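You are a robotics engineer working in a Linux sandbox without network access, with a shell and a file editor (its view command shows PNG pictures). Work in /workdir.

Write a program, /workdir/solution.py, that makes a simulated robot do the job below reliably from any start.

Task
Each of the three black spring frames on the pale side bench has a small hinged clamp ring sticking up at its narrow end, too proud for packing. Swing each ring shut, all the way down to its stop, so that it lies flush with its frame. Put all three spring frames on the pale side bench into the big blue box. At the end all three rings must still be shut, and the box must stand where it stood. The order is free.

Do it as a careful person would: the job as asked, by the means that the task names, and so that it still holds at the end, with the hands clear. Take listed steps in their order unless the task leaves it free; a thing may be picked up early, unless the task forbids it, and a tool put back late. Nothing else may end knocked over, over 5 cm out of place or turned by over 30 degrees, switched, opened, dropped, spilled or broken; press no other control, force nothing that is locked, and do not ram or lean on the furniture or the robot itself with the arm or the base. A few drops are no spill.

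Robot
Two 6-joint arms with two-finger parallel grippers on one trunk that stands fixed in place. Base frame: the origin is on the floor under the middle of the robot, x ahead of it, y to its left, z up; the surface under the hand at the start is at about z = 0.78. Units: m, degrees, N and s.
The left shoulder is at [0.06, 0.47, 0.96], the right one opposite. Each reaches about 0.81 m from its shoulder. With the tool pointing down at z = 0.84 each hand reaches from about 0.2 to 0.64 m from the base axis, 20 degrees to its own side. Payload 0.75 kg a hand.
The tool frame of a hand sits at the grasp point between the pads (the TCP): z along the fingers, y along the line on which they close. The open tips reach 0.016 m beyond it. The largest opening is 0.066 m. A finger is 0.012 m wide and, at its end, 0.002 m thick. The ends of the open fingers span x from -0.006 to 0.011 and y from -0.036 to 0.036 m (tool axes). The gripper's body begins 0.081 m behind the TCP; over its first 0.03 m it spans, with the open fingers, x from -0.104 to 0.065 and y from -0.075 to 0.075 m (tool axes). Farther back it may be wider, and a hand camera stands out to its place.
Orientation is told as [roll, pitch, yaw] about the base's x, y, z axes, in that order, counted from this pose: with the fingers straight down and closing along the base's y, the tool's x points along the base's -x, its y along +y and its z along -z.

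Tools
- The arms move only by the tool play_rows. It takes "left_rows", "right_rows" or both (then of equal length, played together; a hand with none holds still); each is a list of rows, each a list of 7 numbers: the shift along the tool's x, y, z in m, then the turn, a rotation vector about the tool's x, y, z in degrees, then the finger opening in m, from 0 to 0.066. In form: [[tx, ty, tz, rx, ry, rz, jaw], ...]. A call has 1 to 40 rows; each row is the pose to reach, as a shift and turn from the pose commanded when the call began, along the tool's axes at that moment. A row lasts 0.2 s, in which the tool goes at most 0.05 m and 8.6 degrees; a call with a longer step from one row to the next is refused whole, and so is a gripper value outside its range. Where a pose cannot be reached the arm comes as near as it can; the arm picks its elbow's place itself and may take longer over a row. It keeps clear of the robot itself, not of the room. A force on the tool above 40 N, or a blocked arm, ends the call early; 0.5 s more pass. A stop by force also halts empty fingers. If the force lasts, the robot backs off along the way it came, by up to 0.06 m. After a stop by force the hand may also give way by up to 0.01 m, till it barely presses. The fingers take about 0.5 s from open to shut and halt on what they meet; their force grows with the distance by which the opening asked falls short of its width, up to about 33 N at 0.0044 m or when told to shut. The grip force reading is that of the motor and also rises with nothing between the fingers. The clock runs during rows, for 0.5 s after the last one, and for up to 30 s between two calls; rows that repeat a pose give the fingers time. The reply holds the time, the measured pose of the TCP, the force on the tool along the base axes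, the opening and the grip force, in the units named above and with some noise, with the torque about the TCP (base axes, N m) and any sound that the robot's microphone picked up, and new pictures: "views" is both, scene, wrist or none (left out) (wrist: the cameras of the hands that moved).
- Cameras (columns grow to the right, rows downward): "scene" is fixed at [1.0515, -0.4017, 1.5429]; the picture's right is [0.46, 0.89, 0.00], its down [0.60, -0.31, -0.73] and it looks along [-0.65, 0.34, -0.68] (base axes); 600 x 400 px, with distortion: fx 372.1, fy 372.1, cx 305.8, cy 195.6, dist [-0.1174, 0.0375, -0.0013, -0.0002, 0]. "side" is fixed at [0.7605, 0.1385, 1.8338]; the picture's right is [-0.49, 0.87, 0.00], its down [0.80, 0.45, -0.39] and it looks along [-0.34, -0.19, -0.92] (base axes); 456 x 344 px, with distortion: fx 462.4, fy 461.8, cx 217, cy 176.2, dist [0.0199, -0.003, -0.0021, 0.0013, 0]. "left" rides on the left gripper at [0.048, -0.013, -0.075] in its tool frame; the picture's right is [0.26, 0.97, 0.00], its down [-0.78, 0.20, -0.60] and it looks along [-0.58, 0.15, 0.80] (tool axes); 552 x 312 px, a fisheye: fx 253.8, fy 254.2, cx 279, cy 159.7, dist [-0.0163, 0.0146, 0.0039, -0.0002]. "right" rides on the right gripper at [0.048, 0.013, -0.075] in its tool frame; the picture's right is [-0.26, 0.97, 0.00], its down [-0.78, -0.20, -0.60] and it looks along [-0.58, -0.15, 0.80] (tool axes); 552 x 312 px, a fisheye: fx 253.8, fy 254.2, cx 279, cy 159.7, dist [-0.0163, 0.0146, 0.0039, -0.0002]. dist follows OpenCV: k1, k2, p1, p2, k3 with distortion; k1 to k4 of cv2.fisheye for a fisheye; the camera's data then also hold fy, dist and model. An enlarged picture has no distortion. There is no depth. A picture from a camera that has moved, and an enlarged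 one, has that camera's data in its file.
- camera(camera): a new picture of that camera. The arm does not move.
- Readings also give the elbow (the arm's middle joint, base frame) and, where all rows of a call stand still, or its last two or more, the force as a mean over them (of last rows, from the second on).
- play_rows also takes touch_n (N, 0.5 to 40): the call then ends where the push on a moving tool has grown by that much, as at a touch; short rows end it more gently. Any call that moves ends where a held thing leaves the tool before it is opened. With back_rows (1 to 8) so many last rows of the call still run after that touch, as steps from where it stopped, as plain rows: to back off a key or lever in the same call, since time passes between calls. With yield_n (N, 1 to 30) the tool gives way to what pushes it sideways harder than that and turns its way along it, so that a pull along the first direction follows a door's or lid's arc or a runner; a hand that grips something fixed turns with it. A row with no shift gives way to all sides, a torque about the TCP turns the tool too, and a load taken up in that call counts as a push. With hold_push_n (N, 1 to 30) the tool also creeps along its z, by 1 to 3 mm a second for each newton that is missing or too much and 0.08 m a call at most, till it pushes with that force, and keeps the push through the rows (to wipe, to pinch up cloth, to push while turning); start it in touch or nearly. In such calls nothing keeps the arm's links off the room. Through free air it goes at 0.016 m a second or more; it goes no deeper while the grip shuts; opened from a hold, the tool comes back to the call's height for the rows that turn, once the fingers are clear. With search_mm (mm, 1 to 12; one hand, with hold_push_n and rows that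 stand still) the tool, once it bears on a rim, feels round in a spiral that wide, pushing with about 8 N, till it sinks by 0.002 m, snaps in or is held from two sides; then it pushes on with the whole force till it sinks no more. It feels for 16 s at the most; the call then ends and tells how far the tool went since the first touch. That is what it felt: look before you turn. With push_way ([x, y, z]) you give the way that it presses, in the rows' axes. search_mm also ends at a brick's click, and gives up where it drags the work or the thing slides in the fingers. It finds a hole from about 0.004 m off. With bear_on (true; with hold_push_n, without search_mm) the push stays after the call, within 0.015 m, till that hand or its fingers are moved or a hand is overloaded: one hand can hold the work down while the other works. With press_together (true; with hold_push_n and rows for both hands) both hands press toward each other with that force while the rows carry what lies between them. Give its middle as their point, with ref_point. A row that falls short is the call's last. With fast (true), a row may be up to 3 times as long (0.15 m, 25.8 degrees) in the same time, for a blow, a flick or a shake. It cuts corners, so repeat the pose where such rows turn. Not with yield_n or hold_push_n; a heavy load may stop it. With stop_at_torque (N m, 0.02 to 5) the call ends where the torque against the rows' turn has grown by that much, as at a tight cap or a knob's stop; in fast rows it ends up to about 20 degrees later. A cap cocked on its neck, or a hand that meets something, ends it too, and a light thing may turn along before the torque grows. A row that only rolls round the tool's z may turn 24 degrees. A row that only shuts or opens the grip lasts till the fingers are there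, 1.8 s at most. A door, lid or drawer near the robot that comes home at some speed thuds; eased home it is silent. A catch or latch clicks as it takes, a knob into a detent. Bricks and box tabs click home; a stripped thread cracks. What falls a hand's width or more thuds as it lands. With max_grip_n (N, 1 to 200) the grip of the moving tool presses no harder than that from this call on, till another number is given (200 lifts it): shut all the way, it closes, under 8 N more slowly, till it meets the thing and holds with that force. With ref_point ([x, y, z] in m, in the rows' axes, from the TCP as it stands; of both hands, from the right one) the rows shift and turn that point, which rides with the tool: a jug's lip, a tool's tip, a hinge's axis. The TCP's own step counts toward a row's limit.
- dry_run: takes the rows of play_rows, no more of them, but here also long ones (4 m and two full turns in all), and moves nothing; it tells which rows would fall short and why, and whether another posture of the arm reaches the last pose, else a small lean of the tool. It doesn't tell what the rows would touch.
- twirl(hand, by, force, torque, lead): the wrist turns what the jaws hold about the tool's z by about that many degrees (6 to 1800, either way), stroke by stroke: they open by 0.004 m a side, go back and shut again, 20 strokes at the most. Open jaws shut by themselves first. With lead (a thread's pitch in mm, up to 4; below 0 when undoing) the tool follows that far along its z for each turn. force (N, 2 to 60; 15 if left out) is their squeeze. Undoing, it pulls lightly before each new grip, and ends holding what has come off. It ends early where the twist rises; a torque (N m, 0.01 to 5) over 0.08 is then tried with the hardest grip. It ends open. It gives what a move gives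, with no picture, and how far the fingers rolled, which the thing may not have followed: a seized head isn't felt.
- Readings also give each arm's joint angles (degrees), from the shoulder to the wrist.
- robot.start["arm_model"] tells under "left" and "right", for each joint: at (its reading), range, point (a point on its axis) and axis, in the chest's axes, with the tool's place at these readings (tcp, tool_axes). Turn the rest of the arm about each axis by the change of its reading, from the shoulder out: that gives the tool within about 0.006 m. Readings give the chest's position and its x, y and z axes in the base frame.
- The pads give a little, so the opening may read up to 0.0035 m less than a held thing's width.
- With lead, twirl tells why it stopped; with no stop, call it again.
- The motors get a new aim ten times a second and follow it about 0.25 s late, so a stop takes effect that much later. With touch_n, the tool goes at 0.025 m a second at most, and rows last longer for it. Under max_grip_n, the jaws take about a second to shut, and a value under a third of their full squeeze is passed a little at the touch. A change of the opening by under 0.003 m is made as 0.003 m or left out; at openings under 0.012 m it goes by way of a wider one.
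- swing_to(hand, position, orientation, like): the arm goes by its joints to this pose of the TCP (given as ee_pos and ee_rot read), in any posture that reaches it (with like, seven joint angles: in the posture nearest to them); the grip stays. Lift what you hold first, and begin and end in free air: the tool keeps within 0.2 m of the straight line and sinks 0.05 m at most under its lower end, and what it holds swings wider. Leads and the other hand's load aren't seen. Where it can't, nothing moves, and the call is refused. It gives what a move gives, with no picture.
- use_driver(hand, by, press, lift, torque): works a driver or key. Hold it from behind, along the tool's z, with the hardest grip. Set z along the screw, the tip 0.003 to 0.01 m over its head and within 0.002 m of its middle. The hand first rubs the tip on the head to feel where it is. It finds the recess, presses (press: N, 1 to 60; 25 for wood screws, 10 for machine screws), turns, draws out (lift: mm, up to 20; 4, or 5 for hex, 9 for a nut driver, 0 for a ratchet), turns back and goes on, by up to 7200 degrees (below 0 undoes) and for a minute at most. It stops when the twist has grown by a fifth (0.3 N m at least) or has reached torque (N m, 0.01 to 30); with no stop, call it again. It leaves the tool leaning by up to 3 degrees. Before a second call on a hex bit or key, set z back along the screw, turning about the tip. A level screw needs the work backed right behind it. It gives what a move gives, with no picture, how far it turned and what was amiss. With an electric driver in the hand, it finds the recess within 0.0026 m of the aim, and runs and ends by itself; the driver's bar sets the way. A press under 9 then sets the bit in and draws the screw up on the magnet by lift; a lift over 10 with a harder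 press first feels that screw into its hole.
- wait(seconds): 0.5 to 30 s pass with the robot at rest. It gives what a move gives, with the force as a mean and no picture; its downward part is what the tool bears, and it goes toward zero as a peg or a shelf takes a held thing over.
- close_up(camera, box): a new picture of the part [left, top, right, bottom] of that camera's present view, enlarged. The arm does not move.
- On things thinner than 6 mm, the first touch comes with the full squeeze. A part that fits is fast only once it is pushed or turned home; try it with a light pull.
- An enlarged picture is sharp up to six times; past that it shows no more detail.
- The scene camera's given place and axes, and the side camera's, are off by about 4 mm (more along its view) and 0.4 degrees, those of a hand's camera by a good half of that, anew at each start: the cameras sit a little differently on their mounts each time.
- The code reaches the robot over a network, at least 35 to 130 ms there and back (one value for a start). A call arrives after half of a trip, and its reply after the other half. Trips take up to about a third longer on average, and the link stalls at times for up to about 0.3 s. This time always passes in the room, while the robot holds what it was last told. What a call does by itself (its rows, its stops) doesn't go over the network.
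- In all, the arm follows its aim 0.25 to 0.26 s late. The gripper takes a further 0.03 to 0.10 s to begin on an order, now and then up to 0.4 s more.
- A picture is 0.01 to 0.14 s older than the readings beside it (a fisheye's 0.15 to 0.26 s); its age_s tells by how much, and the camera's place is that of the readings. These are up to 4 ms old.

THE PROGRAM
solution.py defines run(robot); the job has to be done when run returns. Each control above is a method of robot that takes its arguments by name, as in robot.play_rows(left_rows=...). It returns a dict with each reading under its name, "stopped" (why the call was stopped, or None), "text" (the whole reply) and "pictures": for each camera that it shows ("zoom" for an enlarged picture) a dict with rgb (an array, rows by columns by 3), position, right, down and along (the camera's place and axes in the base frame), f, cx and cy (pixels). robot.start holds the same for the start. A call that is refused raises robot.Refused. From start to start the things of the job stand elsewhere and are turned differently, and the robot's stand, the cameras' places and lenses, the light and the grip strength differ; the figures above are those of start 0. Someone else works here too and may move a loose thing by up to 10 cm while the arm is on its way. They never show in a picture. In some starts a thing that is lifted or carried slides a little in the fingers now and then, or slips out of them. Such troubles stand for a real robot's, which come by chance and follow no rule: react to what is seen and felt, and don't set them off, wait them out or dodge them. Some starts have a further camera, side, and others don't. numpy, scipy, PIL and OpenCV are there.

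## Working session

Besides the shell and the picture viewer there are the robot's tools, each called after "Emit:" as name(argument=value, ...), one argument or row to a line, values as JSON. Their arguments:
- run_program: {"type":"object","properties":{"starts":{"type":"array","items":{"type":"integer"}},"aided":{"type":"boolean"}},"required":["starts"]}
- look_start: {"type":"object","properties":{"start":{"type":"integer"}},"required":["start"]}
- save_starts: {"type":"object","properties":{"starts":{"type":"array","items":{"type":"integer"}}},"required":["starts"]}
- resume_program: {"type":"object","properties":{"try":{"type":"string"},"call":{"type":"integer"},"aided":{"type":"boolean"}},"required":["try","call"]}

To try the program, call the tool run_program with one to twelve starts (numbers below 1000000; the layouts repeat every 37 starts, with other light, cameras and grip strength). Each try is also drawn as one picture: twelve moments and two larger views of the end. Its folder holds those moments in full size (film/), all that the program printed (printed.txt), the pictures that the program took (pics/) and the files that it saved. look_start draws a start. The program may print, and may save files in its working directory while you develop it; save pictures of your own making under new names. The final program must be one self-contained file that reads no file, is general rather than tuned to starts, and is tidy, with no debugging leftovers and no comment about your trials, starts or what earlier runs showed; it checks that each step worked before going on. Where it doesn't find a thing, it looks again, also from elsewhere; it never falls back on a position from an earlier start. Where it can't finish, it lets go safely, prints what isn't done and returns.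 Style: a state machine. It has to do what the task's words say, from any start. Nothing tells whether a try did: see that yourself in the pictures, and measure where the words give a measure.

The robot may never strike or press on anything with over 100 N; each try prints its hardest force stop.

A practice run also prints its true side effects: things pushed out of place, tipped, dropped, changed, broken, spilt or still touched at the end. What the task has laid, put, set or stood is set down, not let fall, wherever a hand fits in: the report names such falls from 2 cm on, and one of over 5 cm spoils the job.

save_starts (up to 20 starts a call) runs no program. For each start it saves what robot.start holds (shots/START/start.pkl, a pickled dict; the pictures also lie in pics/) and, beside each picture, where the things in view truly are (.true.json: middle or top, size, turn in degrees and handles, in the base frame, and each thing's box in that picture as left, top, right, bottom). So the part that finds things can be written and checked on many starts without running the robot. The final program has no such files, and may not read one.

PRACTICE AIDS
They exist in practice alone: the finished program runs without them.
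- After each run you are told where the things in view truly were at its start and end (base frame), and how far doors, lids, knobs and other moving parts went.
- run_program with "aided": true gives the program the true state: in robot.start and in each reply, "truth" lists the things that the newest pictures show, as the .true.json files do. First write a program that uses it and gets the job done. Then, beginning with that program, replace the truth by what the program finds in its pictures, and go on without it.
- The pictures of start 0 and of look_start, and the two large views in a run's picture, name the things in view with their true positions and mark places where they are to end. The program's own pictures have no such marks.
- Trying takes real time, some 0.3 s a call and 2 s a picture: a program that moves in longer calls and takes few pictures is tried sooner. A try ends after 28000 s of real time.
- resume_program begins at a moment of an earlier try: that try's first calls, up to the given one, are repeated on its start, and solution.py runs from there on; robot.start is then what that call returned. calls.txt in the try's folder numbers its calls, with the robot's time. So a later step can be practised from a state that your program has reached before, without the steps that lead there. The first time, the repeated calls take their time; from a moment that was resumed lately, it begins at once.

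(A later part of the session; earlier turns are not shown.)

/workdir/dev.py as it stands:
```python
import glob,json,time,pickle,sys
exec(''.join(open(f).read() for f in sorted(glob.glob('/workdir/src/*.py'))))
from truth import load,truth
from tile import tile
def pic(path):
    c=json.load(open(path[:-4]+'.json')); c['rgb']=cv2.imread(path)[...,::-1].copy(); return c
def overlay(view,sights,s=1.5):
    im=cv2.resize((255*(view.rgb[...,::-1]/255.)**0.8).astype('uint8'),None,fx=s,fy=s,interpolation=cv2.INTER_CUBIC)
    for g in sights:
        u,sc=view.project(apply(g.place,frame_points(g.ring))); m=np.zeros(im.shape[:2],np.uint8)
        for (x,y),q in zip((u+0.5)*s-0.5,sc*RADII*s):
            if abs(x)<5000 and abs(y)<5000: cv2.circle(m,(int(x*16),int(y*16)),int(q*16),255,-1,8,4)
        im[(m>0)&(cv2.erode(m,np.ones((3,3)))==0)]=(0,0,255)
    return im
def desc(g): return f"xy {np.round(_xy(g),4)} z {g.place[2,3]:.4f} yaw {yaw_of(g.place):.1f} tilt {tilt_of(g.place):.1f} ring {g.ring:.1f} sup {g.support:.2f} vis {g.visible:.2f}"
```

```bash
cd /workdir && cat src/h_job.py
```

```text
# ---------------------------------------------------------------- the job

FRAME_COUNT = 3
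MOST_SETBACKS, MOST_SEARCHES, MOST_TASKS, MOST_PRESSES = 16, 3, 60, 6
SHUT, NEARLY_SHUT = 4.0, 12.0       # ring angles, as seen
HELD_WIDTHS, RAILS_WIDTH = (0.03, 0.064), 0.053
BENCH_LOW, BENCH_HIGH = np.array([0.18, -0.62]), np.array([0.7, 0.6])
LOOKOUTS = [(0.33, 0.36), (0.33, -0.36), (0.33, 0.12), (0.33, -0.12),
            (0.5, 0.42), (0.5, -0.42), (0.24, 0.0), (0.26, 0.46), (0.26, -0.46)]


class Setback(Exception):
    """A step did not work; the state machine backs off and chooses anew."""


@dataclass
class Task:
    frame: Frame
    arm: Arm
    stance: np.ndarray = None       # the tool in the frame's axes
    target: np.ndarray = None       # where the frame is to stand; None to shut its ring
    into_box: bool = False


class Packer:
    """The state machine. Each state is a method that returns the next one."""

    def __init__(self, robot):
        self.robot, self.rng, self.survey = robot, np.random.default_rng(0), Survey()
        self.arms = [Arm(robot, name, self.survey) for name in ("left", "right")]
        self.box, self.watched, self.frames = None, None, []
        self.ground = np.zeros((0, 2))      # points that are known to be bench
        self.task, self.tasks, self.setbacks, self.searches = None, 0, 0, 0

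    @property
    def boxed(self):
        return [frame for frame in self.frames if frame.boxed]

    @property
    def waiting(self):
        return [frame for frame in self.frames if not frame.boxed]

    @property
    def missing(self):
        return FRAME_COUNT - sum(not frame.doubtful for frame in self.frames)

    # -- moving

    def room(self, arm, without=None, low=JOINT_LOW):
        width = np.max(np.abs(self.ground[:, 1]) + 0.09, initial=0.6)
        return Room(arm, self.box.place, [frame for frame in self.frames if frame is not without], width, low)

    def rooms(self, without=None, low=JOINT_LOW):
        return [self.room(arm, without, low) for arm in self.arms]

    def way(self, arm, start, goal):
        room = self.room(arm, None if arm.held is None else self.task.frame)
        path = find_way(room, start, goal, arm.held)
        if path is None:
            raise Setback("no free way")
        note("  way", arm.name, len(path), "rows, clear", room.clearance(path, arm.held).min() / MM, "elbow", path[:, 2].min())
        return path

    def drive(self, arm, path):
        if not arm.follow(path) or arm.miss(path[-1]) > 0.03:
            raise Setback("the arm was stopped on its way")

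    def go(self, arm, joints):
        """Goes to these joints round all that is known, with the other arm at rest."""
        for other in self.arms:
            if other is not arm:
                self.park(other)
        self.drive(arm, self.way(arm, arm.joints, joints))

    def park(self, arm):
        if span(arm.joints, arm.rest) > 0.04:
            self.drive(arm, self.way(arm, arm.joints, arm.rest))

    def glide(self, arm, tools, step, tolerance=None):
        """Goes straight through these poses; with a tolerance, works off the rest in free air."""
        path = arm.line(tools, step)
        self.drive(arm, path)
        if tolerance:
            arm.settle(path[-1], tolerance)

    def arrival(self, height):
        """The held frame's pose so high over its target, tilted if it has slid and the hand lacks room."""
        arm, target = self.task.arm, self.task.target
        slid = rotation_vector(target[:3, :3] @ (self.task.stance @ arm.held)[:3, :3] @ target[:3, :3].T) * (1, 1, 0)
        shares = np.linspace(0, 1, 6)
        places = np.array([nudged(target, np.r_[0, 0, 0, share * slid]) for share in shares])
        ease = self.room(arm, self.task.frame, STRETCHED_LOW).ease(places @ inverse(arm.held))
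        return raised(places[np.argmax(np.minimum(ease, ENOUGH / 2) - shares * MM)], height)

    def way_to_target(self):
        arm = self.task.arm
        return self.way(arm, arm.joints, arm.setting(self.arrival(HOVER), most=arm.setting(self.arrival(0))[1] - 0.6))

    def sink(self, height):
        """Lowers the held frame to this height over its target; tells whether it went freely."""
        arm = self.task.arm
        joints = arm.setting(self.arrival(height), least=arm.joints[1] + 0.2)
        free = arm.follow(np.linspace(arm.joints, joints, int(arm.miss(joints) / 0.005) + 3)[1:])
        if free and height > 0 and arm.miss(joints) < 8 * MM:
            arm.learn(joints)
        return free

    # -- looking

    def fixed_view(self, camera):
        return View(self.robot.camera(camera=camera)["pictures"][camera])

    def view_of(self, arm, aim, distance, near=None, marks=np.zeros((0, 3)), side=np.zeros(3), unlike=None):
        """A picture of a point, from the fitting posture nearest to the given joints; None if there is none."""
        postures = viewpoints(self.room(arm), arm.mount, aim, distance, marks, side)
        if unlike is not None:
            postures = postures[np.abs(postures[:, 5] - unlike[5]) > 70]
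        if not len(postures):
            return None
        self.go(arm, postures[np.argmin(span(arm.joints if near is None else near, postures))])
        return arm.look()

    def inspect(self, arm, frame, near=None):
        """Measures a frame and its ring from near by, and from elsewhere if that fails.
        From the wide end a shut ring looks much like a half open one, so a lowered ring is seen from the other."""
        for distance, unlike in ((0.23, False), (0.3, True)):
            view = self.view_of(arm, apply(frame.place, MIDDLE), distance, near, apply(frame.place, OUTLINE[:, :3]),
                                frame.place[:3, 1] * (frame.ring < 60), arm.joints if unlike else None)
            if view is None:
                continue
            sighting = sight_frame(view, frame.place, frame.ring)
            if sighting := self.recognise(view, frame, sighting, sighting.certain):
                frame.ring = sighting.ring
                frame.shut &= frame.ring < SHUT or frame.presses >= MOST_PRESSES
                return
        raise Setback("the frame is not where it was")

    def glance(self, arm, frame):
        """Measures where a frame stands from where the hand is; tells whether it was seen."""
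        view = arm.look()
        sighting = fit_frame(view, frame.place, frame.ring, KNOWN_RING_FIT)
        return bool(self.recognise(view, frame, sighting, sighting.sure))

    def seen_in_box(self, view, frame, guess):
        """The same for a frame in the box, where shade and the other frames blur its outline."""
        view.expose_for_blue()
        sighting = fit_frame(view, guess, frame.ring, KNOWN_RING_FIT)
        return bool(self.recognise(view, frame, sighting, sighting.sure)) or sighting.likely

    def recognise(self, view, frame, sighting, trusted):
        """Updates a frame from a trusted sighting at its last place, or else from a search round there."""
        note("  sight", desc(sighting), "| was", desc(Sighting(frame.place, frame.ring)))
        middle = frame.place[:2, 3]
        for sighting in [sighting] if trusted else sight_frames(view, middle - 0.13, middle + 0.13, 2, frame.z):
            if self.frame_at(sighting) in (None, frame) and frame.seen(view, sighting):
                note("   taken", desc(sighting), "surprise", self.survey.surprise, self.survey.state[view.index] * ([1] * 6 + [1000] * 3 + [1] * 3))
                return sighting
        return None

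    def frame_at(self, sighting):
        """The known frame that this must be, since no other would find room so near it."""
        near = [frame for frame in self.frames if gap(frame.place, sighting.place)[0] < 0.09]
        return min(near, key=lambda frame: gap(frame.place, sighting.place)[0], default=None)

    def measure_box(self, view):
        sighting = sight_box(view, self.box.place)
        note("  box", desc(sighting), "| was", desc(Sighting(self.box.place, 0)), sighting.spread is not None and np.sqrt(np.diag(sighting.spread)) * np.repeat([1000, 1], 3))
        firm = sighting.support > 0.6 and np.all(np.diag(sighting.spread) < np.repeat([4 * MM, 1.0], 3) ** 2)
        return firm and self.box.seen(view, sighting)

    def box_shift(self):
        """How the box has moved since it was last watched by the fixed camera; None if it hasn't."""
        camera, place = self.watched
        view = self.fixed_view(camera)
        sighting = sight_box(view, place, STANDING_FIT[:6])
        if sighting.support < 0.4 and (guess := search_box(view)) is not None:
            turned = 180 * (abs(wrap(yaw_of(guess) - yaw_of(place))) > 90)
            sighting = sight_box(view, guess @ upright(0, 0, turned, 0), STANDING_FIT[:6])
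        note("  box watch", desc(sighting), "| was", desc(Sighting(place, 0)))
        shift = upright(*sighting.place[:2, 3], yaw_of(sighting.place)) @ inverse(upright(*place[:2, 3], yaw_of(place)))
        corners = apply(place, np.c_[CORNERS * BOX_OUTER, np.zeros(5)])
        moved = sighting.support > 0.4 and np.linalg.norm(apply(shift, corners) - corners, axis=1).max() > 0.015
        return shift if moved else None

    def holds(self, arm):
        return arm.jaw < OPEN and HELD_WIDTHS[0] < arm.read("gripper_width") < HELD_WIDTHS[1]

    def measure_hold(self):
        """Checks that the frame is in the hand, finds how it sits there, and tells where it is."""
        arm = self.task.arm
        if not self.holds(arm):
            raise Setback("nothing in the hand")
        view = arm.look()
        for pivoted in (0, 15, -15, 30, -30, 45, -45):
            guess = arm.tool @ pose(rotation=turn("y", pivoted)) @ arm.held
            sighting = fit_frame(view, guess, self.task.frame.ring, KNOWN_RING_FIT)
            note("  hold", pivoted, desc(sighting), "in hand", change_between(inverse(self.task.stance), inverse(arm.tool) @ sighting.place) * np.repeat([1000, 1], 3), arm.read("gripper_width") / MM)
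            if sighting.sure:
                arm.held = inverse(arm.tool) @ sighting.place
                break
        return arm.tool @ arm.held

    # -- states: getting to know the bench

    def find_box(self):
        """Takes the arms out of the way and tries one camera after the other."""
        for arm in self.arms:
            arm.swing(arm.rest)
        for camera in ("scene", "side", "left", "right"):
            if camera in self.robot.start["pictures"]:
                view = self.fixed_view(camera)
                guess = search_box(view)
                if guess is not None and (sighting := sight_box(view, guess, STANDING_FIT[:6])).support > 0.4:
                    self.box, self.watched = Thing(self.survey, sighting.place, ROUGH), (camera, sighting.place)
                    return self.find_frames
        raise Setback("the box is not in sight")

    def find_frames(self):
        """Looks the bench over, spot by spot, till all frames are known; from other sides after a vain search."""
        last_seen = [self.task.arm.tool[:2, 3]] if self.task else []
        self.task = None
        for spot in np.array(last_seen + LOOKOUTS):
            if not self.missing:
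                break
            arm = self.arms[int(spot[1] < 0)]
            posture = np.r_[arm.side * -15, arm.rest[1:5], (0, 110, -110)[self.searches % 3]]
            view = self.view_of(arm, np.r_[spot, BENCH_Z], 0.42 - 0.04 * self.searches, posture)
            low, high = np.maximum(BENCH_LOW, spot - 0.3), np.minimum(BENCH_HIGH, spot + 0.3)
            for sighting in sight_frames(view, low, high, FRAME_COUNT) if view else ():
                note("  found", desc(sighting))
                if frame := self.frame_at(sighting):
                    frame.seen(view, sighting)
                elif self.missing and (frame := Frame(self.survey, sighting.place)).seen(view, sighting):
                    self.frames.append(frame)
        if self.missing and not self.waiting:
            self.searches += 1
            return self.find_frames if self.searches < MOST_SEARCHES else self.finish
        return self.choose if len(self.ground) else self.calibrate

    def calibrate(self):
        """Each hand sees a frame with its wrist turned several ways, and then the box."""
        for arm in self.arms:
            frame = min(self.frames, key=lambda frame: abs(frame.place[1, 3] - 0.25 * arm.side))
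            self.task = Task(frame, arm)
            for forearm, wrist in ((30, -110), (0, 0), (-30, 110)):
                self.inspect(arm, frame, np.r_[arm.joints[:3], forearm, arm.joints[4], wrist])
            for distance in (0.55, 0.42):
                view = self.view_of(arm, apply(self.box.place, (0, 0, 0.1)), distance, np.r_[arm.joints[:3], 0, 80, 0])
                if view:
                    self.measure_box(view)
        self.ground = apply(self.box.place, np.c_[CORNERS * BOX_BASE, np.zeros(5)])[:, :2]
        return self.choose

    # -- states: choosing

    def choose(self):
        """All rings come first, while the frames stand within easy reach; then the packing."""
        self.task, self.tasks, waiting = None, self.tasks + 1, self.waiting
        if self.missing and not waiting:
            return self.find_frames
        if not waiting or self.tasks > MOST_TASKS:
            return self.finish
        self.ground = np.vstack([self.ground, *(apply(frame.place, OUTLINE[:4, :3])[:, :2] for frame in waiting)])
        open_rings = [frame for frame in waiting if not frame.shut]
        self.task = self.plan_ring(open_rings) if open_rings else self.plan_packing(waiting)
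        if self.task is None:
            raise Setback("no frame can be reached")
        note("TASK", self.task.arm.name, desc(Sighting(self.task.frame.place, self.task.frame.ring)), "tilt", tilt_of(self.task.stance[:3, :3] @ TOOL_DOWN), None if self.task.target is None else desc(Sighting(self.task.target, 0)), self.task.into_box)
        return self.approach

    def plan_ring(self, frames):
        ease = np.array([ring_ease(self.rooms(frame), frame.place, frame.ring) for frame in frames])
        distance = [[gap(frame.place, arm.tool)[0] for arm in self.arms] for frame in frames]
        k, hand, stance = where_best(ease - 0.004 * np.array(distance)[..., None])
        note("ring ease", ease.max(axis=2).ravel() / MM)
        if ease[k, hand, stance] > ENOUGH / 2:
            return Task(frames[k], self.arms[hand], over_ring(RING_STANCES[stance], RING_UP, RING_HOVER))
        return self.plan_shift(frames, lambda frame, places: best_of(ring_ease(self.rooms(frame), places, frame.ring)))

    def plan_packing(self, frames):
        later = max(FRAME_COUNT - 1 - len(self.boxed), 0)
        places, worth = box_places(self.rooms(low=STRETCHED_LOW), self.box.place, self.boxed, later, self.rng)
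        if worth.max(initial=-1.0) <= LEAST:
            return None
        fitting = worth >= min(worth.max() - 0.1 * abs(worth.max()), 9 * MM)
        ease = np.array([lifting_ease(self.rooms(frame), frame.place) for frame in frames])
        direct = np.where(fitting & (ease[:, None] > ENOUGH), worth + 0.1 * ease[:, None] + 3 * MM * FIRMNESS, -1.0)
        note("packing", len(places), worth.max() / MM, direct.max() / MM, fitting.sum(axis=0).ravel())
        if direct.max() > LEAST:
            k, place, hand, hold = where_best(direct)
            return Task(frames[k], self.arms[hand], GRASPS[hold], places[place], True)
        return self.plan_shift(frames, lambda frame, spots: best_of(
            np.where(fitting.any(axis=0), lifting_ease(self.rooms(frame), spots), -1.0)))

    def plan_shift(self, frames, suitability):
        """A move on the bench that brings one of these frames where the next step suits it."""
        best, task = 0.0, None
        for frame in frames:
            others = [other for other in self.frames if other is not frame]
            places = bench_places(self.ground, self.box.place, others, frame.place, self.rng)
            suits = suitability(frame, places)
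            places, suits = places[suits > 0], suits[suits > 0]
            ease = np.minimum(lifting_ease(self.rooms(frame), places), lifting_ease(self.rooms(frame), frame.place))
            way = np.linalg.norm(places[:, :2, 3] - frame.place[:2, 3], axis=1)
            worth = ease * FIRMNESS * (suits / (1 + 2 * way))[:, None, None]
            if worth.max(initial=0.0) > best:
                place, hand, hold = where_best(worth)
                best, task = worth.max(), Task(frame, self.arms[hand], GRASPS[hold], places[place])
        return task

    # -- states: working on a frame

    def approach(self):
        """Sees the frame from near by, and again from just above it."""
        frame, arm = self.task.frame, self.task.arm
        hover = self.task.stance if self.task.target is None else raised(self.task.stance, 1.5 * HOVER)
        planned = frame.place
        self.inspect(arm, frame, arm.linkage.solve(frame.place @ hover))
        if gap(planned, frame.place)[0] > 0.012 or self.task.into_box and not frame.shut:
            return self.choose
        joints = arm.linkage.solve(frame.place @ hover)
        self.go(arm, joints)
        arm.learn(joints)
        if not self.glance(arm, frame):
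            self.inspect(arm, frame)
            self.go(arm, arm.linkage.solve(frame.place @ hover))
        if gap(planned, frame.place)[0] > 0.015:
            return self.choose
        if self.task.target is not None:
            return self.take
        return self.swing_ring if frame.ring > NEARLY_SHUT else self.seat_ring

    def stroke(self, angles, firmness):
        """Leads the shut fingertips along the ring's edge at these angles, pressing on it.
        Tells how high over the shut ring they came to rest."""
        frame, arm, stance = self.task.frame, self.task.arm, self.task.stance[:3, :3]
        planned = frame.place
        arm.grip(0.0)
        self.glide(arm, [planned @ over_ring(stance, angles[0], 0.008)], 0.008, 2 * MM)
        if not self.glance(arm, frame) or gap(planned, frame.place)[0] > 5 * MM:
            raise Setback("the frame has been moved")
        depth = firmness * max(3.8 * MM, 0.025 * arm.reach(arm.joints) - 1.5 * MM)      # a stretched arm is softer
        arm.follow(arm.line(frame.place @ over_ring(stance, angles, -depth), 0.004))
        tip = apply(inverse(frame.place) @ arm.tool, FINGERTIP) - PIVOT - RING_EDGE
        note("  pressed", angles[0], tip / MM, "depth", depth / MM, arm.read("contact_force"))
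        self.glide(arm, [raised(arm.tool, 0.045)], 0.012)
        arm.grip(OPEN)
        self.survey.loosen(frame.index, ROUGH)
        frame.ring, frame.presses = 0.0, frame.presses + 1
        frame.shut = frame.presses >= MOST_PRESSES
        return tip[2]

    def swing_ring(self):
        """Drags the ring round by its top; the push from above keeps the light frame from sliding."""
        self.stroke(np.linspace(min(self.task.frame.ring, RING_UP), 0, 16), 1.0)
        return self.choose

    def seat_ring(self):
        """Presses the lowered ring straight down, and feels whether it stops flush with the frame."""
        height = self.stroke([0.0], 1.1)
        self.task.frame.shut |= -5 * MM < height < 4 * MM
        return self.choose

    def take(self):
        """Grips the frame across its rails, lifts it a little and sees that it has come along."""
        frame, arm, stance = self.task.frame, self.task.arm, self.task.stance
        planned = frame.place
        self.glide(arm, [raised(planned @ stance, 0.024)], 0.008, 2 * MM)
        self.glide(arm, [planned @ stance], 0.006)
        self.survey.loosen(frame.index, ROUGH / 5)
        if not self.glance(arm, frame) or gap(arm.tool, frame.place @ stance)[0] > 6 * MM:
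            raise Setback("the fingers did not get round the frame")
        note("  at grasp", (inverse(frame.place) @ arm.tool)[:3, 3] / MM)
        arm.grip(0.0)
        for _ in range(2):
            if arm.read("gripper_width") > RAILS_WIDTH:     # the pads sit on the hinge's discs
                note("  on the discs", arm.read("gripper_width") / MM)
                arm.grip(OPEN)
                self.glide(arm, [pose(-3 * MM * frame.place[:3, 1]) @ arm.tool], 0.003)
                arm.grip(0.0)
        if not self.holds(arm) or arm.read("gripper_width") > RAILS_WIDTH:
            raise Setback("the fingers did not get hold of the rails")
        arm.held = inverse(stance)
        self.glide(arm, [raised(arm.tool, HOVER)], 0.01)
        self.measure_hold()
        return self.carry if self.task.into_box else self.lower

    def carry(self):
        """Takes the frame as far as it stays higher than the box's rim, and checks hold and box there."""
        arm, path = self.task.arm, self.way_to_target()
        lowest = apply(arm.linkage.tool(path) @ arm.held, LOAD[:, :3])[..., 2].min(axis=1)
        gate = np.flatnonzero(lowest > BENCH_Z + BOX_RIM + 0.015).max(initial=0)
        self.drive(arm, path[:gate + 1])
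        arm.learn(path[gate])
        self.measure_hold()
        if (shift := self.box_shift()) is None:
            return self.lower
        self.watched = self.watched[0], shift @ self.watched[1]
        for thing in (self.box, *self.boxed):
            thing.moved_to(shift @ thing.place)
        raise Setback("the box has been moved")

    def lower(self):
        """Brings the frame to just above its target, going by how it now sits in the hand."""
        arm, path = self.task.arm, self.way_to_target()
        self.drive(arm, path)
        arm.learn(path[-1])
        self.measure_hold()
        self.sink(0.012)
        return self.set_down

    def set_down(self):
        """Lowers the frame till it is seen to stand."""
        arm, target = self.task.arm, self.task.target
        for depth in (0.005, 0.012):
            self.sink(-depth)
            place = self.measure_hold()
            note("  down", change_between(target, place) * np.repeat([1000, 1], 3), arm.read("contact_force"))
            if place[2, 3] < target[2, 3] + 3 * MM and tilt_of(place) < 3:
                break
        if place[2, 3] > target[2, 3] + (0.03 if self.task.into_box else 0.012):
            raise Setback("the frame does not come down")
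        return self.release

    def release(self):
        """Lets go, sees where the frame stands, and takes the hand clear."""
        frame, arm, target = self.task.frame, self.task.arm, self.task.target
        place = arm.tool @ arm.held
        arm.grip(OPEN)
        arm.held = None
        frame.moved_to(upright(*place[:2, 3], yaw_of(place), target[2, 3]))
        if not self.task.into_box:
            self.glance(arm, frame)
            self.glide(arm, [raised(arm.tool, HOVER)], 0.01)
            return self.choose
        frame.boxed, frame.doubtful = True, not self.seen_in_box(arm.look(), frame, place)
        clear = arm.line([raised(arm.tool, HOVER)], 0.01)
        self.drive(arm, np.vstack([clear, self.way(arm, clear[-1], arm.rest)]))
        return self.confirm if frame.doubtful else self.choose

    def confirm(self):
        """Looks into the box for a frame that has not been seen standing there."""
        frame, arms = self.task.frame, sorted(self.arms, key=lambda arm: arm is not self.task.arm)
        for arm, distance in itertools.product(arms, (0.28, 0.36)):
            view = self.view_of(arm, apply(frame.place, MIDDLE), distance, marks=apply(frame.place, OUTLINE[:, :3]))
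            if view and self.seen_in_box(view, frame, frame.place):
                frame.doubtful = False
                break
        return self.choose

    # -- states: after a setback, and at the end

    def recover(self):
        """A held frame goes back where it came from; else the hand backs off and the frame is sought anew."""
        self.setbacks += 1
        if self.setbacks > MOST_SETBACKS:
            return self.finish
        if self.task is None:
            return self.find_frames if self.box else self.find_box
        frame, arm = self.task.frame, self.task.arm
        if arm.held is not None and self.holds(arm):
            self.task.target, self.task.into_box = frame.place, False
            if gap(arm.tool @ arm.held, frame.place)[0] > HOVER:
                return self.lower
            if arm.joints[1] > arm.lifting_shoulder - 6:
                arm.lifting_shoulder -= 5
            return self.set_down
        fell_at = None if arm.held is None else arm.tool @ arm.held
        self.back_off(arm)
        if fell_at is not None and np.all(np.abs(apply(inverse(self.box.place) @ fell_at, MIDDLE)[:2]) < BOX_INNER):
            frame.moved_to(upright(*fell_at[:2, 3], yaw_of(fell_at), BENCH_Z + BOX_FLOOR))
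            frame.boxed = frame.doubtful = True
            return self.confirm
        if frame in self.waiting:
            self.frames.remove(frame)
        return self.find_frames

    def back_off(self, arm):
        arm.grip(OPEN)
        arm.held = None
        if arm.tool[2, 3] < BENCH_Z + 0.16:
            arm.follow(arm.line([raised(arm.tool, 0.035)], 0.012))

    def finish(self):
        """Lets go of whatever is still held as low as it gets, parks the arms and tells what is not done."""
        for arm in self.arms:
            with suppress(Setback, self.robot.Refused):
                if arm.held is not None:
                    height = (arm.tool @ arm.held)[2, 3] - BENCH_Z
                    for _ in range(int(height / 0.015) + 1):
                        path = arm.line([raised(arm.tool, -0.015)], 0.005)
                        if not arm.follow(path) or arm.miss(path[-1]) > 0.009:
                            break
                if arm.jaw < OPEN:
                    self.back_off(arm)
                if self.box:
                    self.park(arm)
        shut = sum(frame.shut and frame.ring < SHUT for frame in self.frames)
        packed = sum(not frame.doubtful for frame in self.boxed)
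        undone = [f"{FRAME_COUNT - count} {what}" for count, what in
                  ((shut, "ring(s) not seen shut"), (packed, "frame(s) not seen in the box")) if count < FRAME_COUNT]
        if self.box and self.box_shift() is not None:
            undone.append("the box is out of place")
        print("Not done: " + "; ".join(undone) if undone else "Done: all rings are shut and all frames are in the box.")
        return None


def run(robot):
    packer = Packer(robot)
    state = packer.find_box
    while state:
        note("STATE", state.__name__, max(arm.reading["t"] for arm in packer.arms), clock())
        try:
            state = state()
        except (Setback, robot.Refused, ValueError) as setback:
            print("Setback:", setback)
            note("SETBACK", setback)
            state = None if state == packer.finish else packer.recover
```

```bash
cd /workdir && cat header.txt src/d_arm.py src/e_control.py src/f_room.py
```

```text
"""Shuts the clamp rings of three spring frames and packs the frames into the blue box.

The job is a state machine, Packer, at the end of this file:

    find_box, find_frames, calibrate    once, at the outset
    choose, approach                    pick the next task and see its frame from near by; then either
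      swing_ring or seat_ring           lower a ring with the shut fingertips, or
      take, carry, lower, set_down,     move a frame: into the box, or to a spot on the bench
      release, confirm                  from which a hand can take it there
    recover                             after any check that fails
    finish                              let go, park the arms and tell what is not done

Frames and box are found by fitting their outlines to the pictures. Every such sighting also corrects what
is known of the arm that took the picture, so hand and thing are placed by the same measure.
Units: m and degrees.
"""

# ---------------------------------------------------------------- the arms

OPEN = 0.066
ELBOW_OFFSET = 11.23
JOINT_HIGH = np.array([120, 66, 165, 150, 121, 168])
JOINT_LOW = np.array([-120, -60, 46, -150, 14, -168])
STRETCHED_LOW = np.array([-120, -60, 23, -150, 14, -168])    # only to reach into the box
LIFTING_SHOULDER = 42.0     # farther out, the shoulder's friction may keep it from lifting a frame


def slack(joints, low=JOINT_LOW):
    """How many degrees the joints keep from their limits."""
    return np.minimum(joints - low, JOINT_HIGH - joints).min(axis=-1)


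class Linkage:
    """Kinematics of one arm. Joints: swing, shoulder, elbow, forearm roll, wrist bend, wrist roll.
    Each truly stands at its reading plus its offset."""

    def __init__(self, model, chest, offsets=np.zeros(6)):
        self.offsets = offsets
        shoulder, elbow, wrist = (np.array(model["point"][k]) for k in (1, 3, 5))
        self.shoulder = shoulder + chest
        self.upper = np.linalg.norm(elbow - shoulder)
        self.fore = np.linalg.norm(wrist - elbow)
        self.hand = np.linalg.norm(model["tcp"] - wrist)

    def solve(self, tools):
        """The joints for one tool pose or an array of them; out of reach, the elbow is beyond its limit."""
        axes = tools[..., :3, :3]
        x, y, z = np.moveaxis(tools[..., :3, 3] - self.hand * axes[..., 2] - self.shoulder, -1, 0)
        bend = (x * x + y * y + z * z - self.upper ** 2 - self.fore ** 2) / (2 * self.upper * self.fore)
        bend = np.maximum(np.arccos(np.clip(bend, -1, 1)), np.radians(STRETCHED_LOW[2] - ELBOW_OFFSET - 4))
        lean = np.arctan2(np.hypot(x, y), z) - np.arctan2(self.fore * np.sin(bend),
                                                          self.upper + self.fore * np.cos(bend))
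        swing = np.arctan2(y, x)
        wrist = np.swapaxes(about(2, swing) @ about(1, lean + bend), -1, -2) @ axes
        joints = np.degrees(np.stack([swing, lean, bend, np.arctan2(wrist[..., 1, 2], wrist[..., 0, 2]),
                                      np.arccos(np.clip(wrist[..., 2, 2], -1, 1)),
                                      np.arctan2(wrist[..., 2, 1], -wrist[..., 2, 0])], axis=-1))
        return joints + (0, -ELBOW_OFFSET, ELBOW_OFFSET, 0, 0, 0) - self.offsets

    def chain(self, joints):
        """Poses of forearm and wrist, both at the wrist's axis, and of the tool."""
        swing, shoulder, elbow, roll, bend, spin = np.moveaxis(np.radians(joints + self.offsets), -1, 0)
        upper = about(2, swing) @ about(1, shoulder + np.radians(ELBOW_OFFSET))
        fore = about(2, swing) @ about(1, shoulder + elbow) @ about(2, roll)
        wrist = fore @ about(1, bend)
        centre = self.shoulder + self.upper * upper[..., 2] + self.fore * fore[..., 2]
        return (pose(centre, fore), pose(centre, wrist),
                pose(centre + self.hand * wrist[..., 2], wrist @ about(2, spin)))

    def tool(self, joints):
        return self.chain(joints)[2]

    def with_shoulder(self, joints, shoulder, point):
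        """Nearly the same posture at another shoulder angle, with a point in the tool's axes kept in place."""
        marks = point + np.vstack([np.zeros(3), 0.01 * np.eye(3), -0.01 * np.eye(3)])
        wanted, steps = apply(self.tool(joints), marks), np.delete(np.eye(6), 1, axis=0)
        joints = np.r_[joints[0], shoulder, joints[2:]]
        for _ in range(3):
            misses = apply(self.tool(np.vstack([joints, joints + 0.1 * steps])), marks) - wanted
            slopes = (misses[1:] - misses[0]).reshape(5, -1) / 0.1
            joints -= np.linalg.lstsq(slopes.T, misses[0].ravel(), rcond=None)[0] @ steps
        return joints


# ---------------------------------------------------------------- driving an arm

ROW_SHIFT, ROW_TURN, ROWS_PER_CALL = 0.046, 8.0, 40


def steps_between(a, b, shift, angle):
    distance, turned = gap(a, b)
    count = int(max(1, np.ceil(distance / shift), np.ceil(turned / angle)))
    return [blend(a, b, k / count) for k in range(1, count + 1)]


def stretched(joints):
    """Then friction alone can read as a force that stops the arm, above all while the shoulder lifts slowly."""
    return joints[2] < JOINT_LOW[2] + 3


class Arm:
    """Drives one arm along joint paths, leading each joint by as much as friction holds it back."""

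    def __init__(self, robot, name, survey):
        self.robot, self.name, self.survey, self.reading = robot, name, survey, robot.start
        self.side = 1 if name == "left" else -1
        self.index = survey.enter(ARM_ERRORS)
        self.model = robot.start["arm_model"][name], np.array(robot.start["chest position"])
        self.as_read = Linkage(*self.model)
        self.command, self.jaw = self.read_tool, OPEN
        self.held = None        # the pose of a held frame in the tool's axes
        self.mount = inverse(self.read_tool) @ View(robot.start["pictures"][name]).pose
        self.rest = self.as_read.solve(pose((0.3, self.as_read.shoulder[1], 1.16), TOOL_DOWN))
        self.way = np.ones(6, int)      # for each joint, whether it last rose
        self.learnt = np.zeros((2, 6))  # corrections of the lags
        self.lifting_shoulder = LIFTING_SHOULDER

    def read(self, what):
        return self.reading[f"{self.name}_{what}"]

    @property
    def read_tool(self):
        return pose(self.read("ee_pos"), turn("xyz", self.read("ee_rot")) @ TOOL_DOWN)

    @property
    def joints(self):
        return self.as_read.solve(self.read_tool)

    @property
    def linkage(self):
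        return Linkage(*self.model, self.survey.state[self.index[:6]])

    @property
    def tool(self):
        """Where the tool truly is, as far as the survey knows."""
        return self.linkage.tool(self.joints)

    def look(self):
        reply = self.robot.camera(camera=self.name)
        note("     T", reply.get("t"), true_things(reply))
        return HandView(reply["pictures"][self.name], self)

    def reach(self, joints):
        return np.linalg.norm(apply(self.as_read.tool(joints), (0, 0, -0.1))[:2] - self.as_read.shoulder[:2])

    def lags(self, joints):
        """Where the joints come to rest beside their command, after falling and after rising in angle."""
        reach = self.reach(joints)
        friction = np.array([(0.2, 0.35 + 4.2 * reach, 0.85, 0.17, 0.25, 0.18),
                             (-0.15, 1.4 * reach - 0.46, -0.05, -0.19, -0.2, -0.16)])
        sag = np.array([(0, 2.0 * reach, 0.1, 0, 0, 0), (0, 0.8 * reach, 0.1, 0, 0, 0)])
        return friction + sag * (self.held is not None) + self.learnt

    def swing(self, joints):
        """Goes to these joints by an absolute command, so that the commanded pose is known afterwards."""
        self.command = self.as_read.tool(joints - self.lags(joints).mean(axis=0))
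        angles = Rotation.from_matrix(self.command[:3, :3] @ TOOL_DOWN).as_euler("xyz", degrees=True)
        for _ in range(3):
            self.reading = self.robot.swing_to(hand=self.name, position=self.command[:3, 3].tolist(),
                                               orientation=angles.tolist(), like=list(self.read("joint angles")))
            if not self.reading["stopped"]:
                return
            note("SWINGSTOP", self.reading["t"], self.reading["stopped"])

    def play(self, commands):
        """Sends these commanded poses as rows; tells why they were stopped, if they were."""
        for first in range(0, len(commands), ROWS_PER_CALL):
            batch = commands[first:first + ROWS_PER_CALL]
            moves = [inverse(self.command) @ command for command in batch]
            rows = [[*move[:3, 3].tolist(), *rotation_vector(move[:3, :3]).tolist(), self.jaw] for move in moves]
            self.reading = self.robot.play_rows(**{f"{self.name}_rows": rows})
            self.command = batch[-1]
            if reason := self.reading["stopped"]:
                note("STOP", self.reading["t"], reason, self.read("contact_force"), self.joints, self.way)
                self.swing(self.joints)
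                return reason
        return None

    def leading(self, path):
        """The commands that take the joints along a path, and hold them at its end."""
        commands, turning_point = [self.command], self.joints
        for joints in path:
            moved = np.abs(joints - turning_point) > 0.1
            self.way = np.where(moved, joints > turning_point, self.way)
            turning_point = np.where(moved, joints, turning_point)
            command = self.as_read.tool(joints - self.lags(joints)[self.way, range(6)])
            commands += steps_between(commands[-1], command, ROW_SHIFT, ROW_TURN)
        return commands[1:] + commands[-1:]

    def follow(self, path):
        """One row for each set of joints in the path; tells whether nothing but friction stopped them."""
        for _ in range(4):
            reason = self.play(self.leading(path))
            far_out = self.joints[1] > LIFTING_SHOULDER or self.joints[2] < JOINT_LOW[2] + 11
            if not reason or "force" not in reason or not far_out:
                return not reason
            if self.miss(path[-1]) < 8 * MM:
                return True
            ahead = path[np.argmin(span(self.joints, path)):]
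            path = ahead[(len(ahead) - 1) % 2::2]
        return False

    def miss(self, joints):
        return gap(self.read_tool, self.as_read.tool(joints))[0]

    def learn(self, joints):
        """Takes in by how much a move through free air has missed these joints."""
        note("   lag", self.name, int(self.held is not None), self.way, self.joints, self.joints - joints + self.learnt[self.way, range(6)], "miss", (self.read_tool - self.as_read.tool(joints))[:3, 3] / MM, self.read("contact_force"))
        self.learnt[self.way, range(6)] += 0.7 * np.clip(self.joints - joints, -1, 1)

    def settle(self, joints, tolerance):
        """Works off what is left of the way to these joints, in free air."""
        for _ in range(3):
            self.learn(joints)
            if self.miss(joints) < tolerance or stretched(joints) or not self.follow(joints[None]):
                return

    def setting(self, place, least=-np.inf, most=np.inf):
        """The joints that put the held frame there, in a stretched arm with the shoulder's angle limited."""
        joints = self.linkage.solve(place @ inverse(self.held))
        if not stretched(joints):
            return joints
        return self.linkage.with_shoulder(joints, np.clip(joints[1], least, most), self.held[:3, 3])

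    def grip(self, jaw):
        self.jaw = jaw
        self.play([self.command])

    def line(self, tools, step):
        """The joint path along straight lines from here through these tool poses."""
        corners = [self.tool, *tools]
        poses = [tool for a, b in zip(corners, corners[1:]) for tool in steps_between(a, b, step, 5)]
        return self.linkage.solve(np.array(poses))


# ---------------------------------------------------------------- keeping clear

def cuboid_edges(low, high, spacing):
    corners = np.array(list(itertools.product(*zip(low, high))), float)
    edges = [polyline(corners[[i, i | bit]], spacing) for i in range(8) for bit in (1, 2, 4) if not i & bit]
    return np.unique(np.vstack(edges), axis=0)


def hand_shape():
    finger = np.array([[2, 35, 12, 5], [6, 37, 0, 6], [11, 39, -15, 7], [16, 42, -32, 8],
                       [21, 44, -50, 10], [18, 45, -66, 10]]) * MM
    fingers = np.vstack([finger * (x, y, 1, 1) for x in (-1, 1) for y in (-1, 1)])
    rail = spheres(cuboid_edges((-24, -71, -97), (24, 71, -79), 15), 5)
    housing = spheres(cuboid_edges((-99, -17, -130), (-62, 17, -87), 20), 7)
    others = np.array([[53, -14, -82, 12], [53, 14, -82, 12], [0, 0, -116, 27]]) * MM
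    return np.vstack([fingers, rail, housing, others])


def link_shape(start, end, half_width, radius):
    return np.vstack([spheres(polyline([(0, y, start), (0, y, end)], 14), radius) for y in (-half_width, half_width)])


def coarse_frame():
    """A few large spheres: those that make the frame's outline from above, and all."""
    outline = np.vstack([spheres(np.c_[SPRINGS / MM, np.full(4, 35)], 23.5),
                         spheres(polyline([(-29, 14, 74), (29, 14, 74)], 20), 14),
                         spheres([(0, 40, 74), (-25, -30, 66), (25, -30, 66), (-18, -64, 60), (18, -64, 60)], 10)])
    ends = [spheres(np.c_[SPRINGS / MM, np.full(4, z)], radius) for z, radius in ((9, 9), (22, 22), (58, 10))]
    return outline, np.vstack([outline, *ends])


HAND = hand_shape()
OUTLINE, LOAD = coarse_frame()
WRIST = link_shape(10, 62, 13, 17)
FOREARM = np.vstack([link_shape(0, -90, 10, 20), spheres(polyline([(0, 0, -110), (0, 0, -260)], 25), 32)])


def cuboid_distance(points, low, high):
    beyond = np.maximum(np.subtract(low, points), points - high)
    return np.linalg.norm(np.maximum(beyond, 0), axis=-1) + np.minimum(beyond.max(axis=-1), 0)


def wall_distance(points):
    """From points in the box's own axes to its walls."""
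    sideways = np.maximum(cuboid_distance(points[..., :2], -BOX_OUTER, BOX_OUTER),
                          np.min(BOX_INNER - np.abs(points[..., :2]), axis=-1))
    over = points[..., 2] - BOX_RIM
    return np.hypot(np.maximum(sideways, 0), np.maximum(over, 0)) + np.minimum(np.maximum(sideways, over), 0)


FIELD_CELL, FIELD_LOW, FIELD_HIGH = 0.004, np.array([-0.14, -0.14, -0.06]), np.array([0.14, 0.14, 0.16])
SLAB = (-0.3, -0.61, 0.7), (0.185, 0.61, 0.838)     # the robot's own foot
POST = (-0.3, -0.08, 0.7), (0.08, 0.08, 1.9)        # and its trunk
FAR = 0.2


def frame_field():
    """The distance from a frame, on a grid in its axes."""
    axes = (np.arange(a, b + FIELD_CELL / 2, FIELD_CELL) for a, b in zip(FIELD_LOW, FIELD_HIGH))
    grid = np.stack(np.meshgrid(*axes, indexing="ij"), axis=-1)
    field = np.full(grid.shape[:3], FAR)
    for *centre, radius in LOAD:
        field = np.minimum(field, np.linalg.norm(grid - centre, axis=-1) - radius)
    return field


FIELD = frame_field()
FOOTPRINT = FIELD.min(axis=2)


def look_up(field, points):
    """Distances from a frame for points in its axes, in space or (with FOOTPRINT) seen from above."""
    cells = (points - FIELD_LOW)[..., :field.ndim] / FIELD_CELL
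    near = np.all((cells > 0) & (cells < np.subtract(field.shape, 1)), axis=-1)
    distance = np.full(near.shape, FAR)
    distance[near] = map_coordinates(field, cells[near].T, order=1)
    return distance


def spacing(place, others):
    """The gaps, seen from above, between a frame and each of an array of others."""
    return np.min(look_up(FOOTPRINT, apply(inverse(place) @ others, OUTLINE[:, :3])) - OUTLINE[:, 3], axis=-1)


class Room:
    """What one arm has to keep clear of."""

    def __init__(self, arm, box, frames, width, low=JOINT_LOW):
        self.linkage, self.side, self.width, self.low = arm.linkage, arm.side, width, low
        self.lifting_shoulder = arm.lifting_shoulder
        self.to_box = inverse(box)
        self.to_frames = [inverse(frame.place) for frame in frames]
        self.rings = [apply(frame.place, (0, 0.016, 0.095)) for frame in frames if not frame.shut]

    def distance(self, points):
        """From points to the nearest obstacle, counting as such the other arm and all beyond the bench."""
        in_box = apply(self.to_box, points)
        x, y, z = np.moveaxis(points, -1, 0)
        beside_box = cuboid_distance(in_box[..., :2], -BOX_OUTER, BOX_OUTER)
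        unexplored = np.maximum(np.maximum(0.58 - x, 0.1 - beside_box), z - 1.02)
        other_arm = np.maximum(self.side * y + 0.37, 1.1 - z)
        near = [wall_distance(in_box), cuboid_distance(points, *SLAB), cuboid_distance(points, *POST),
                self.width - np.abs(y), unexplored, other_arm]
        near += [look_up(FIELD, apply(to_frame, points)) for to_frame in self.to_frames]
        near += [np.linalg.norm(points - ring, axis=-1) - 0.018 for ring in self.rings]
        return np.min(near, axis=0)

    def spheres(self, joints, held=None):
        """Centres and radii of the spheres that make up forearm, hand and load."""
        links, shapes = list(self.linkage.chain(joints)), [FOREARM, WRIST, HAND]
        if held is not None:
            links.append(links[-1] @ held)
            shapes.append(LOAD)
        points = [apply(link, shape[:, :3]) for link, shape in zip(links, shapes)]
        return np.concatenate(points, axis=-2), np.vstack(shapes)[:, 3]

    def clearance(self, joints, held=None, floor=BENCH_Z):
        points, radii = self.spheres(joints, held)
        return np.min(np.minimum(self.distance(points), points[..., 2] - floor) - radii, axis=-1)

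    def ease(self, tools):
        """For each pose of the tool the margin that is left, of room and of reach; below 0 if none."""
        joints = self.linkage.solve(tools)
        ok = slack(joints, self.low) > 0
        ease, joints = np.full(ok.shape, -1.0), joints[ok]
        reach = np.minimum(5 + 1.5 * slack(joints, self.low), 0.35 * joints[:, 2] - 3) * MM
        ease[ok] = np.minimum(self.clearance(joints), reach)
        return ease


# ---------------------------------------------------------------- finding a way

JOINT_LEVERS = np.array([8, 8, 6, 3, 3, 1.7]) * MM


def span(a, b):
    """About how far the hand moves between two sets of joints."""
    return np.linalg.norm((b - a) * JOINT_LEVERS, axis=-1)


def resampled(path, step):
    gone = np.cumsum(np.r_[0, span(path[:-1], path[1:]) + 1e-9])
    marks = np.linspace(0, gone[-1], int(gone[-1] / step) + 3)
    return np.transpose([np.interp(marks, gone, column) for column in path.T])


def relax(room, path, held):
    """One step that shortens a path while pushing it off obstacles and keeping the load level."""
    gone = np.cumsum(np.r_[0, span(path[:-1], path[1:])])
    floor = BENCH_Z + np.minimum(0.6 * np.minimum(gone, gone[-1] - gone), 0.1)
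    variants = path + np.vstack([np.zeros(6), 0.05 * np.eye(6)])[:, None]
    points, radii = room.spheres(variants, held)
    nearest = np.argsort(np.minimum(room.distance(points[0]), points[0, ..., 2] - floor[:, None]) - radii)[:, :10]
    points = np.take_along_axis(points, nearest[None, ..., None], axis=2)
    gaps = np.minimum(room.distance(points), points[..., 2] - floor[:, None]) - radii[nearest]
    strains = [0.006 * np.exp((0.015 - np.maximum(gaps, 0)) / 0.009) * (1 - np.minimum(gaps, 0) / 0.009),
               0.01 * np.maximum(np.maximum(STRETCHED_LOW + 3 - variants, variants - JOINT_HIGH + 2), 0)]
    if held is not None:
        strains.append(0.08 * (room.linkage.tool(variants) @ held)[..., :2, 2])
    strains = np.concatenate(strains, axis=-1)
    slopes = np.moveaxis(strains[1:] - strains[0], 0, 1) / 0.05
    inner = len(path) - 2
    tension = np.kron(2.05 * np.eye(inner) - np.eye(inner, k=1) - np.eye(inner, k=-1), np.diag(JOINT_LEVERS ** 2))
    firmness = tension + block_diag(*(slopes @ np.swapaxes(slopes, 1, 2))[1:-1])
    pull = (slopes @ strains[0, ..., None])[1:-1, :, 0] - np.diff(path, 2, axis=0) * JOINT_LEVERS ** 2
    step = np.linalg.solve(firmness, pull.ravel()).reshape(-1, 6)
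    step /= np.maximum(span(0, step) / 0.012, 1)[:, None]
    return resampled(path - np.pad(step, ((1, 1), (0, 0))), 0.014)


def find_way(room, start, goal, held):
    """Joints row by row along a roomy path, slower where it is tight; None if there is no path."""
    ends = np.array([start, goal])
    least = min(2 * MM, room.clearance(ends, held).min() - 2 * MM)
    lowest = room.spheres(ends, held)[0][..., 2].min(axis=1) - BENCH_Z
    drafts = []
    for level in (0.03, 0.07, 0.12, 0.17, 0.22, 0.28):
        out, back = (room.linkage.solve(pose(np.linspace((0, 0, 0), (0, 0, max(level - low, 0)), 5)) @ tool)
                     for tool, low in zip(room.linkage.tool(ends), lowest))
        corners = np.vstack([start, np.clip(np.vstack([out[1:], back[:0:-1]]), STRETCHED_LOW, JOINT_HIGH), goal])
        draft = resampled(corners, 0.014)
        drafts.append((np.maximum(least - room.clearance(draft, held), 0).sum() + 0.02 * level, draft))
    for _, path in sorted(drafts, key=lambda entry: entry[0])[:3]:
        for _ in range(25):
            path = relax(room, path, held)
        path = resampled(path, 0.003)
        clearance = room.clearance(path, held)
        if clearance.min() > least:
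            steps = np.clip(0.8 * clearance, *((0.009, 0.04) if held is None else (0.006, 0.028)))
            return paced(path, room.linkage.tool(path), steps)
    return None


def paced(path, tools, steps):
    """Those joints of a fine path between which the hand moves by these steps, and less near the ends."""
    moves = np.linalg.norm(np.diff(apply(tools, HAND[::8, :3]), axis=0), axis=-1).max(axis=1)
    gone = np.cumsum(np.r_[0, moves + 1e-9])
    steps = np.minimum(steps, 0.008 + 0.5 * np.minimum(gone, gone[-1] - gone))
    rows = np.cumsum(np.diff(gone, prepend=0) / steps)
    return path[np.searchsorted(rows, np.linspace(0, rows[-1], int(rows[-1]) + 2)[1:])]
```

```bash
cd /workdir && cat pl4.py pl5.py pl6.py; cat build.sh final.py
```

```text
# offline run of the whole plan on random layouts
from dev import *
from types import SimpleNamespace as NS
import dev; dev.note=lambda *a:None
st=load(0)
def layout(seed):
    r=np.random.default_rng(seed)
    while True:
        bx=(r.uniform(0.61,0.72),r.uniform(-0.17,0.24),90+r.normal(0,10) if r.uniform()<0.4 else r.uniform(0,180)); B=upright(*bx)
        if apply(B,np.c_[CORNERS*BOX_OUTER,np.zeros(5)])[:,0].min()<0.39: continue
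        for _ in range(200):
            fr=[(r.uniform(0.27,0.44),bx[1]+o+r.normal(0,0.06),r.uniform(-180,180)) for o in(-0.25,0,0.26)]
            pl=np.array([upright(*f) for f in fr])
            g=cuboid_distance(apply(inverse(B),apply(pl,OUTLINE[:4,:3]))[...,:2],-BOX_OUTER,BOX_OUTER).min()-OUTLINE[0,3]
            if g>0.015 and all(abs(f[1])<0.48 for f in fr) and min(spacing(pl[0],pl[1]),spacing(pl[1],pl[2]),spacing(pl[0],pl[2]))>0.015: return fr,bx
def plan(fr,bx):
    P=Packer(NS(start=st)); P.box=Thing(P.survey,upright(*bx),ROUGH)
    for x,y,yaw in fr: P.frames.append(Frame(P.survey,upright(x,y,yaw)))
    P.ground=apply(P.box.place,np.c_[CORNERS*BOX_BASE,np.zeros(5)])[:,:2]; out=''
    for step in range(18):
        if all(f.boxed for f in P.frames): break
        try:
            P.choose(); T=P.task; a=T.arm; f=T.frame; tag=a.name[0]
            hover=T.stance if T.target is None else raised(T.stance,1.5*HOVER)
            q=a.linkage.solve(f.place@hover)
            vp=viewpoints(P.room(a),a.mount,apply(f.place,MIDDLE),0.23,apply(f.place,OUTLINE[:,:3]),f.place[:3,1]*f.shut)
            if not len(vp): out+=' NOVIEW'
            else: P.way(a,vp[np.argmin(span(q,vp))],q)
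            if T.target is None: f.shut=True; f.ring=0; out+=f' r{tag}{tilt_of(T.stance[:3,:3]@TOOL_DOWN):.0f}'; continue
            a.held=inverse(T.stance); q0=a.linkage.solve(raised(f.place,HOVER)@T.stance)
            q1=a.setting(raised(T.target,HOVER),most=a.setting(T.target)[1]-0.6); w=P.way(a,q0,q1); R=P.room(a,f)
            c=R.clearance(w,a.held).min(); qt=a.setting(T.target); tool=T.target@T.stance
            a.held=None; f.moved_to(T.target)
            if T.into_box:
                f.boxed=True
                q2=a.linkage.solve(raised(tool,HOVER)); w2=P.way(a,q2,a.rest)
                out+=f' |B{tag} g{tilt_of(T.stance[:3,:3]@TOOL_DOWN):.0f} {"top" if T.target[2,3]>0.8 else "flo"} e{qt[2]:.0f} c{c*1000:.0f}'
            else: out+=f' |s{tag} sh{q0[1]:.0f}'
        except Setback as e:
            out+=f' !!{e}'
            for a in P.arms: a.held=None
            if out.count('!!')>1: break
    return out+('' if all(f.boxed for f in P.frames) else ' FAIL')
if __name__=='__main__':
  for s in map(int,sys.argv[1:]):
    fr,bx=layout(s); t=time.time()
    print(f'{s:3d} box {bx[0]:.3f} {bx[1]:+.2f} {bx[2]:3.0f}',plan(fr,bx),f'{time.time()-t:.0f}s',flush=True)
exec(open('pl4.py').read().replace("if __name__=='__main__':","if 0:"))
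def note(*a):
    if a[0] in('TASK','packing','ring ease'): print('   ',*a)
import dev; dev.note=note; dev.desc=lambda g:f"({g.place[0,3]*1000:.0f} {g.place[1,3]*1000:.0f} {g.place[2,3]*1000:.0f} y{yaw_of(g.place):.0f})"
np.set_printoptions(precision=2,suppress=True,linewidth=200)
for s in map(int,sys.argv[1:]):
    fr,bx=layout(s); print(s,np.round(bx,3),np.round(fr,3).tolist()); print(plan(fr,bx))
# how much room the box offers at the rim of the range
exec(open('pl4.py').read().replace("if __name__=='__main__':","if 0:"))
for y in map(float,sys.argv[1:]):
    x=min(0.06+np.sqrt(0.742**2-(0.47-y)**2),0.71); out=f'y {y:.2f} x {x:.3f}:'
    for yaw in range(0,180,15):
        P=Packer(NS(start=st)); P.box=Thing(P.survey,upright(x,y,yaw),ROUGH)
        places,worth=box_places(P.rooms(low=STRETCHED_LOW),P.box.place,[],2,P.rng)
        out+=f' {yaw}:{worth.max(initial=-1)*1000:.1f}'
    print(out,flush=True)
#!/bin/bash
cd /workdir && cat src/*.py "$@" > solution.py && python -m py_compile solution.py && wc -l solution.py
# builds the tidy program from the sources
import glob,re,ast,sys
s=open('header.txt').read()+''.join(open(f).read() for f in sorted(glob.glob('src/*.py')) if '0_debug' not in f)
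s=''.join(l for l in s.splitlines(True) if not re.match(r'\s*note\(',l))
def rep(a,b,n=1):
    global s
    assert s.count(a)==n,(a,s.count(a))
    s=s.replace(a,b)
rep('''        self.surprise = error @ weight @ error
        if self.surprise > 30:''','''        if error @ weight @ error > UNLIKELY:''')
rep('''        reply = self.robot.camera(camera=self.name)
        return HandView(reply["pictures"][self.name], self)''','''        return HandView(self.robot.camera(camera=self.name)["pictures"][self.name], self)''')
s=re.sub(r'\n{2,}(# -{20,})',r'\n\n\n\1',s); s=re.sub(r'\n{4,}','\n\n\n',s).rstrip()+'\n'
assert 'note(' not in s and 'desc(' not in s and 'open(' not in s
t=ast.parse(s)
names=[n.id for n in ast.walk(t) if isinstance(n,ast.Name) and isinstance(n.ctx,ast.Load)]+[n.attr for n in ast.walk(t) if isinstance(n,ast.Attribute) and isinstance(n.ctx,ast.Load)]
for n in ast.walk(t):
    d=n.name if isinstance(n,(ast.FunctionDef,ast.ClassDef)) else n.id if isinstance(n,ast.Name) and isinstance(n.ctx,ast.Store) else n.attr if isinstance(n,ast.Attribute) and isinstance(n.ctx,ast.Store) else (n.asname or n.name) if isinstance(n,ast.alias) else n.arg if isinstance(n,ast.arg) else None
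    if d and d not in names and d not in('_','run','__init__'): print('unused',d,getattr(n,'lineno',''))
for i,l in enumerate(s.splitlines(),1):
    if len(l)>120: print('long',i,len(l))
open('solution.py','w').write(s); print(len(s.splitlines()),'lines')
```

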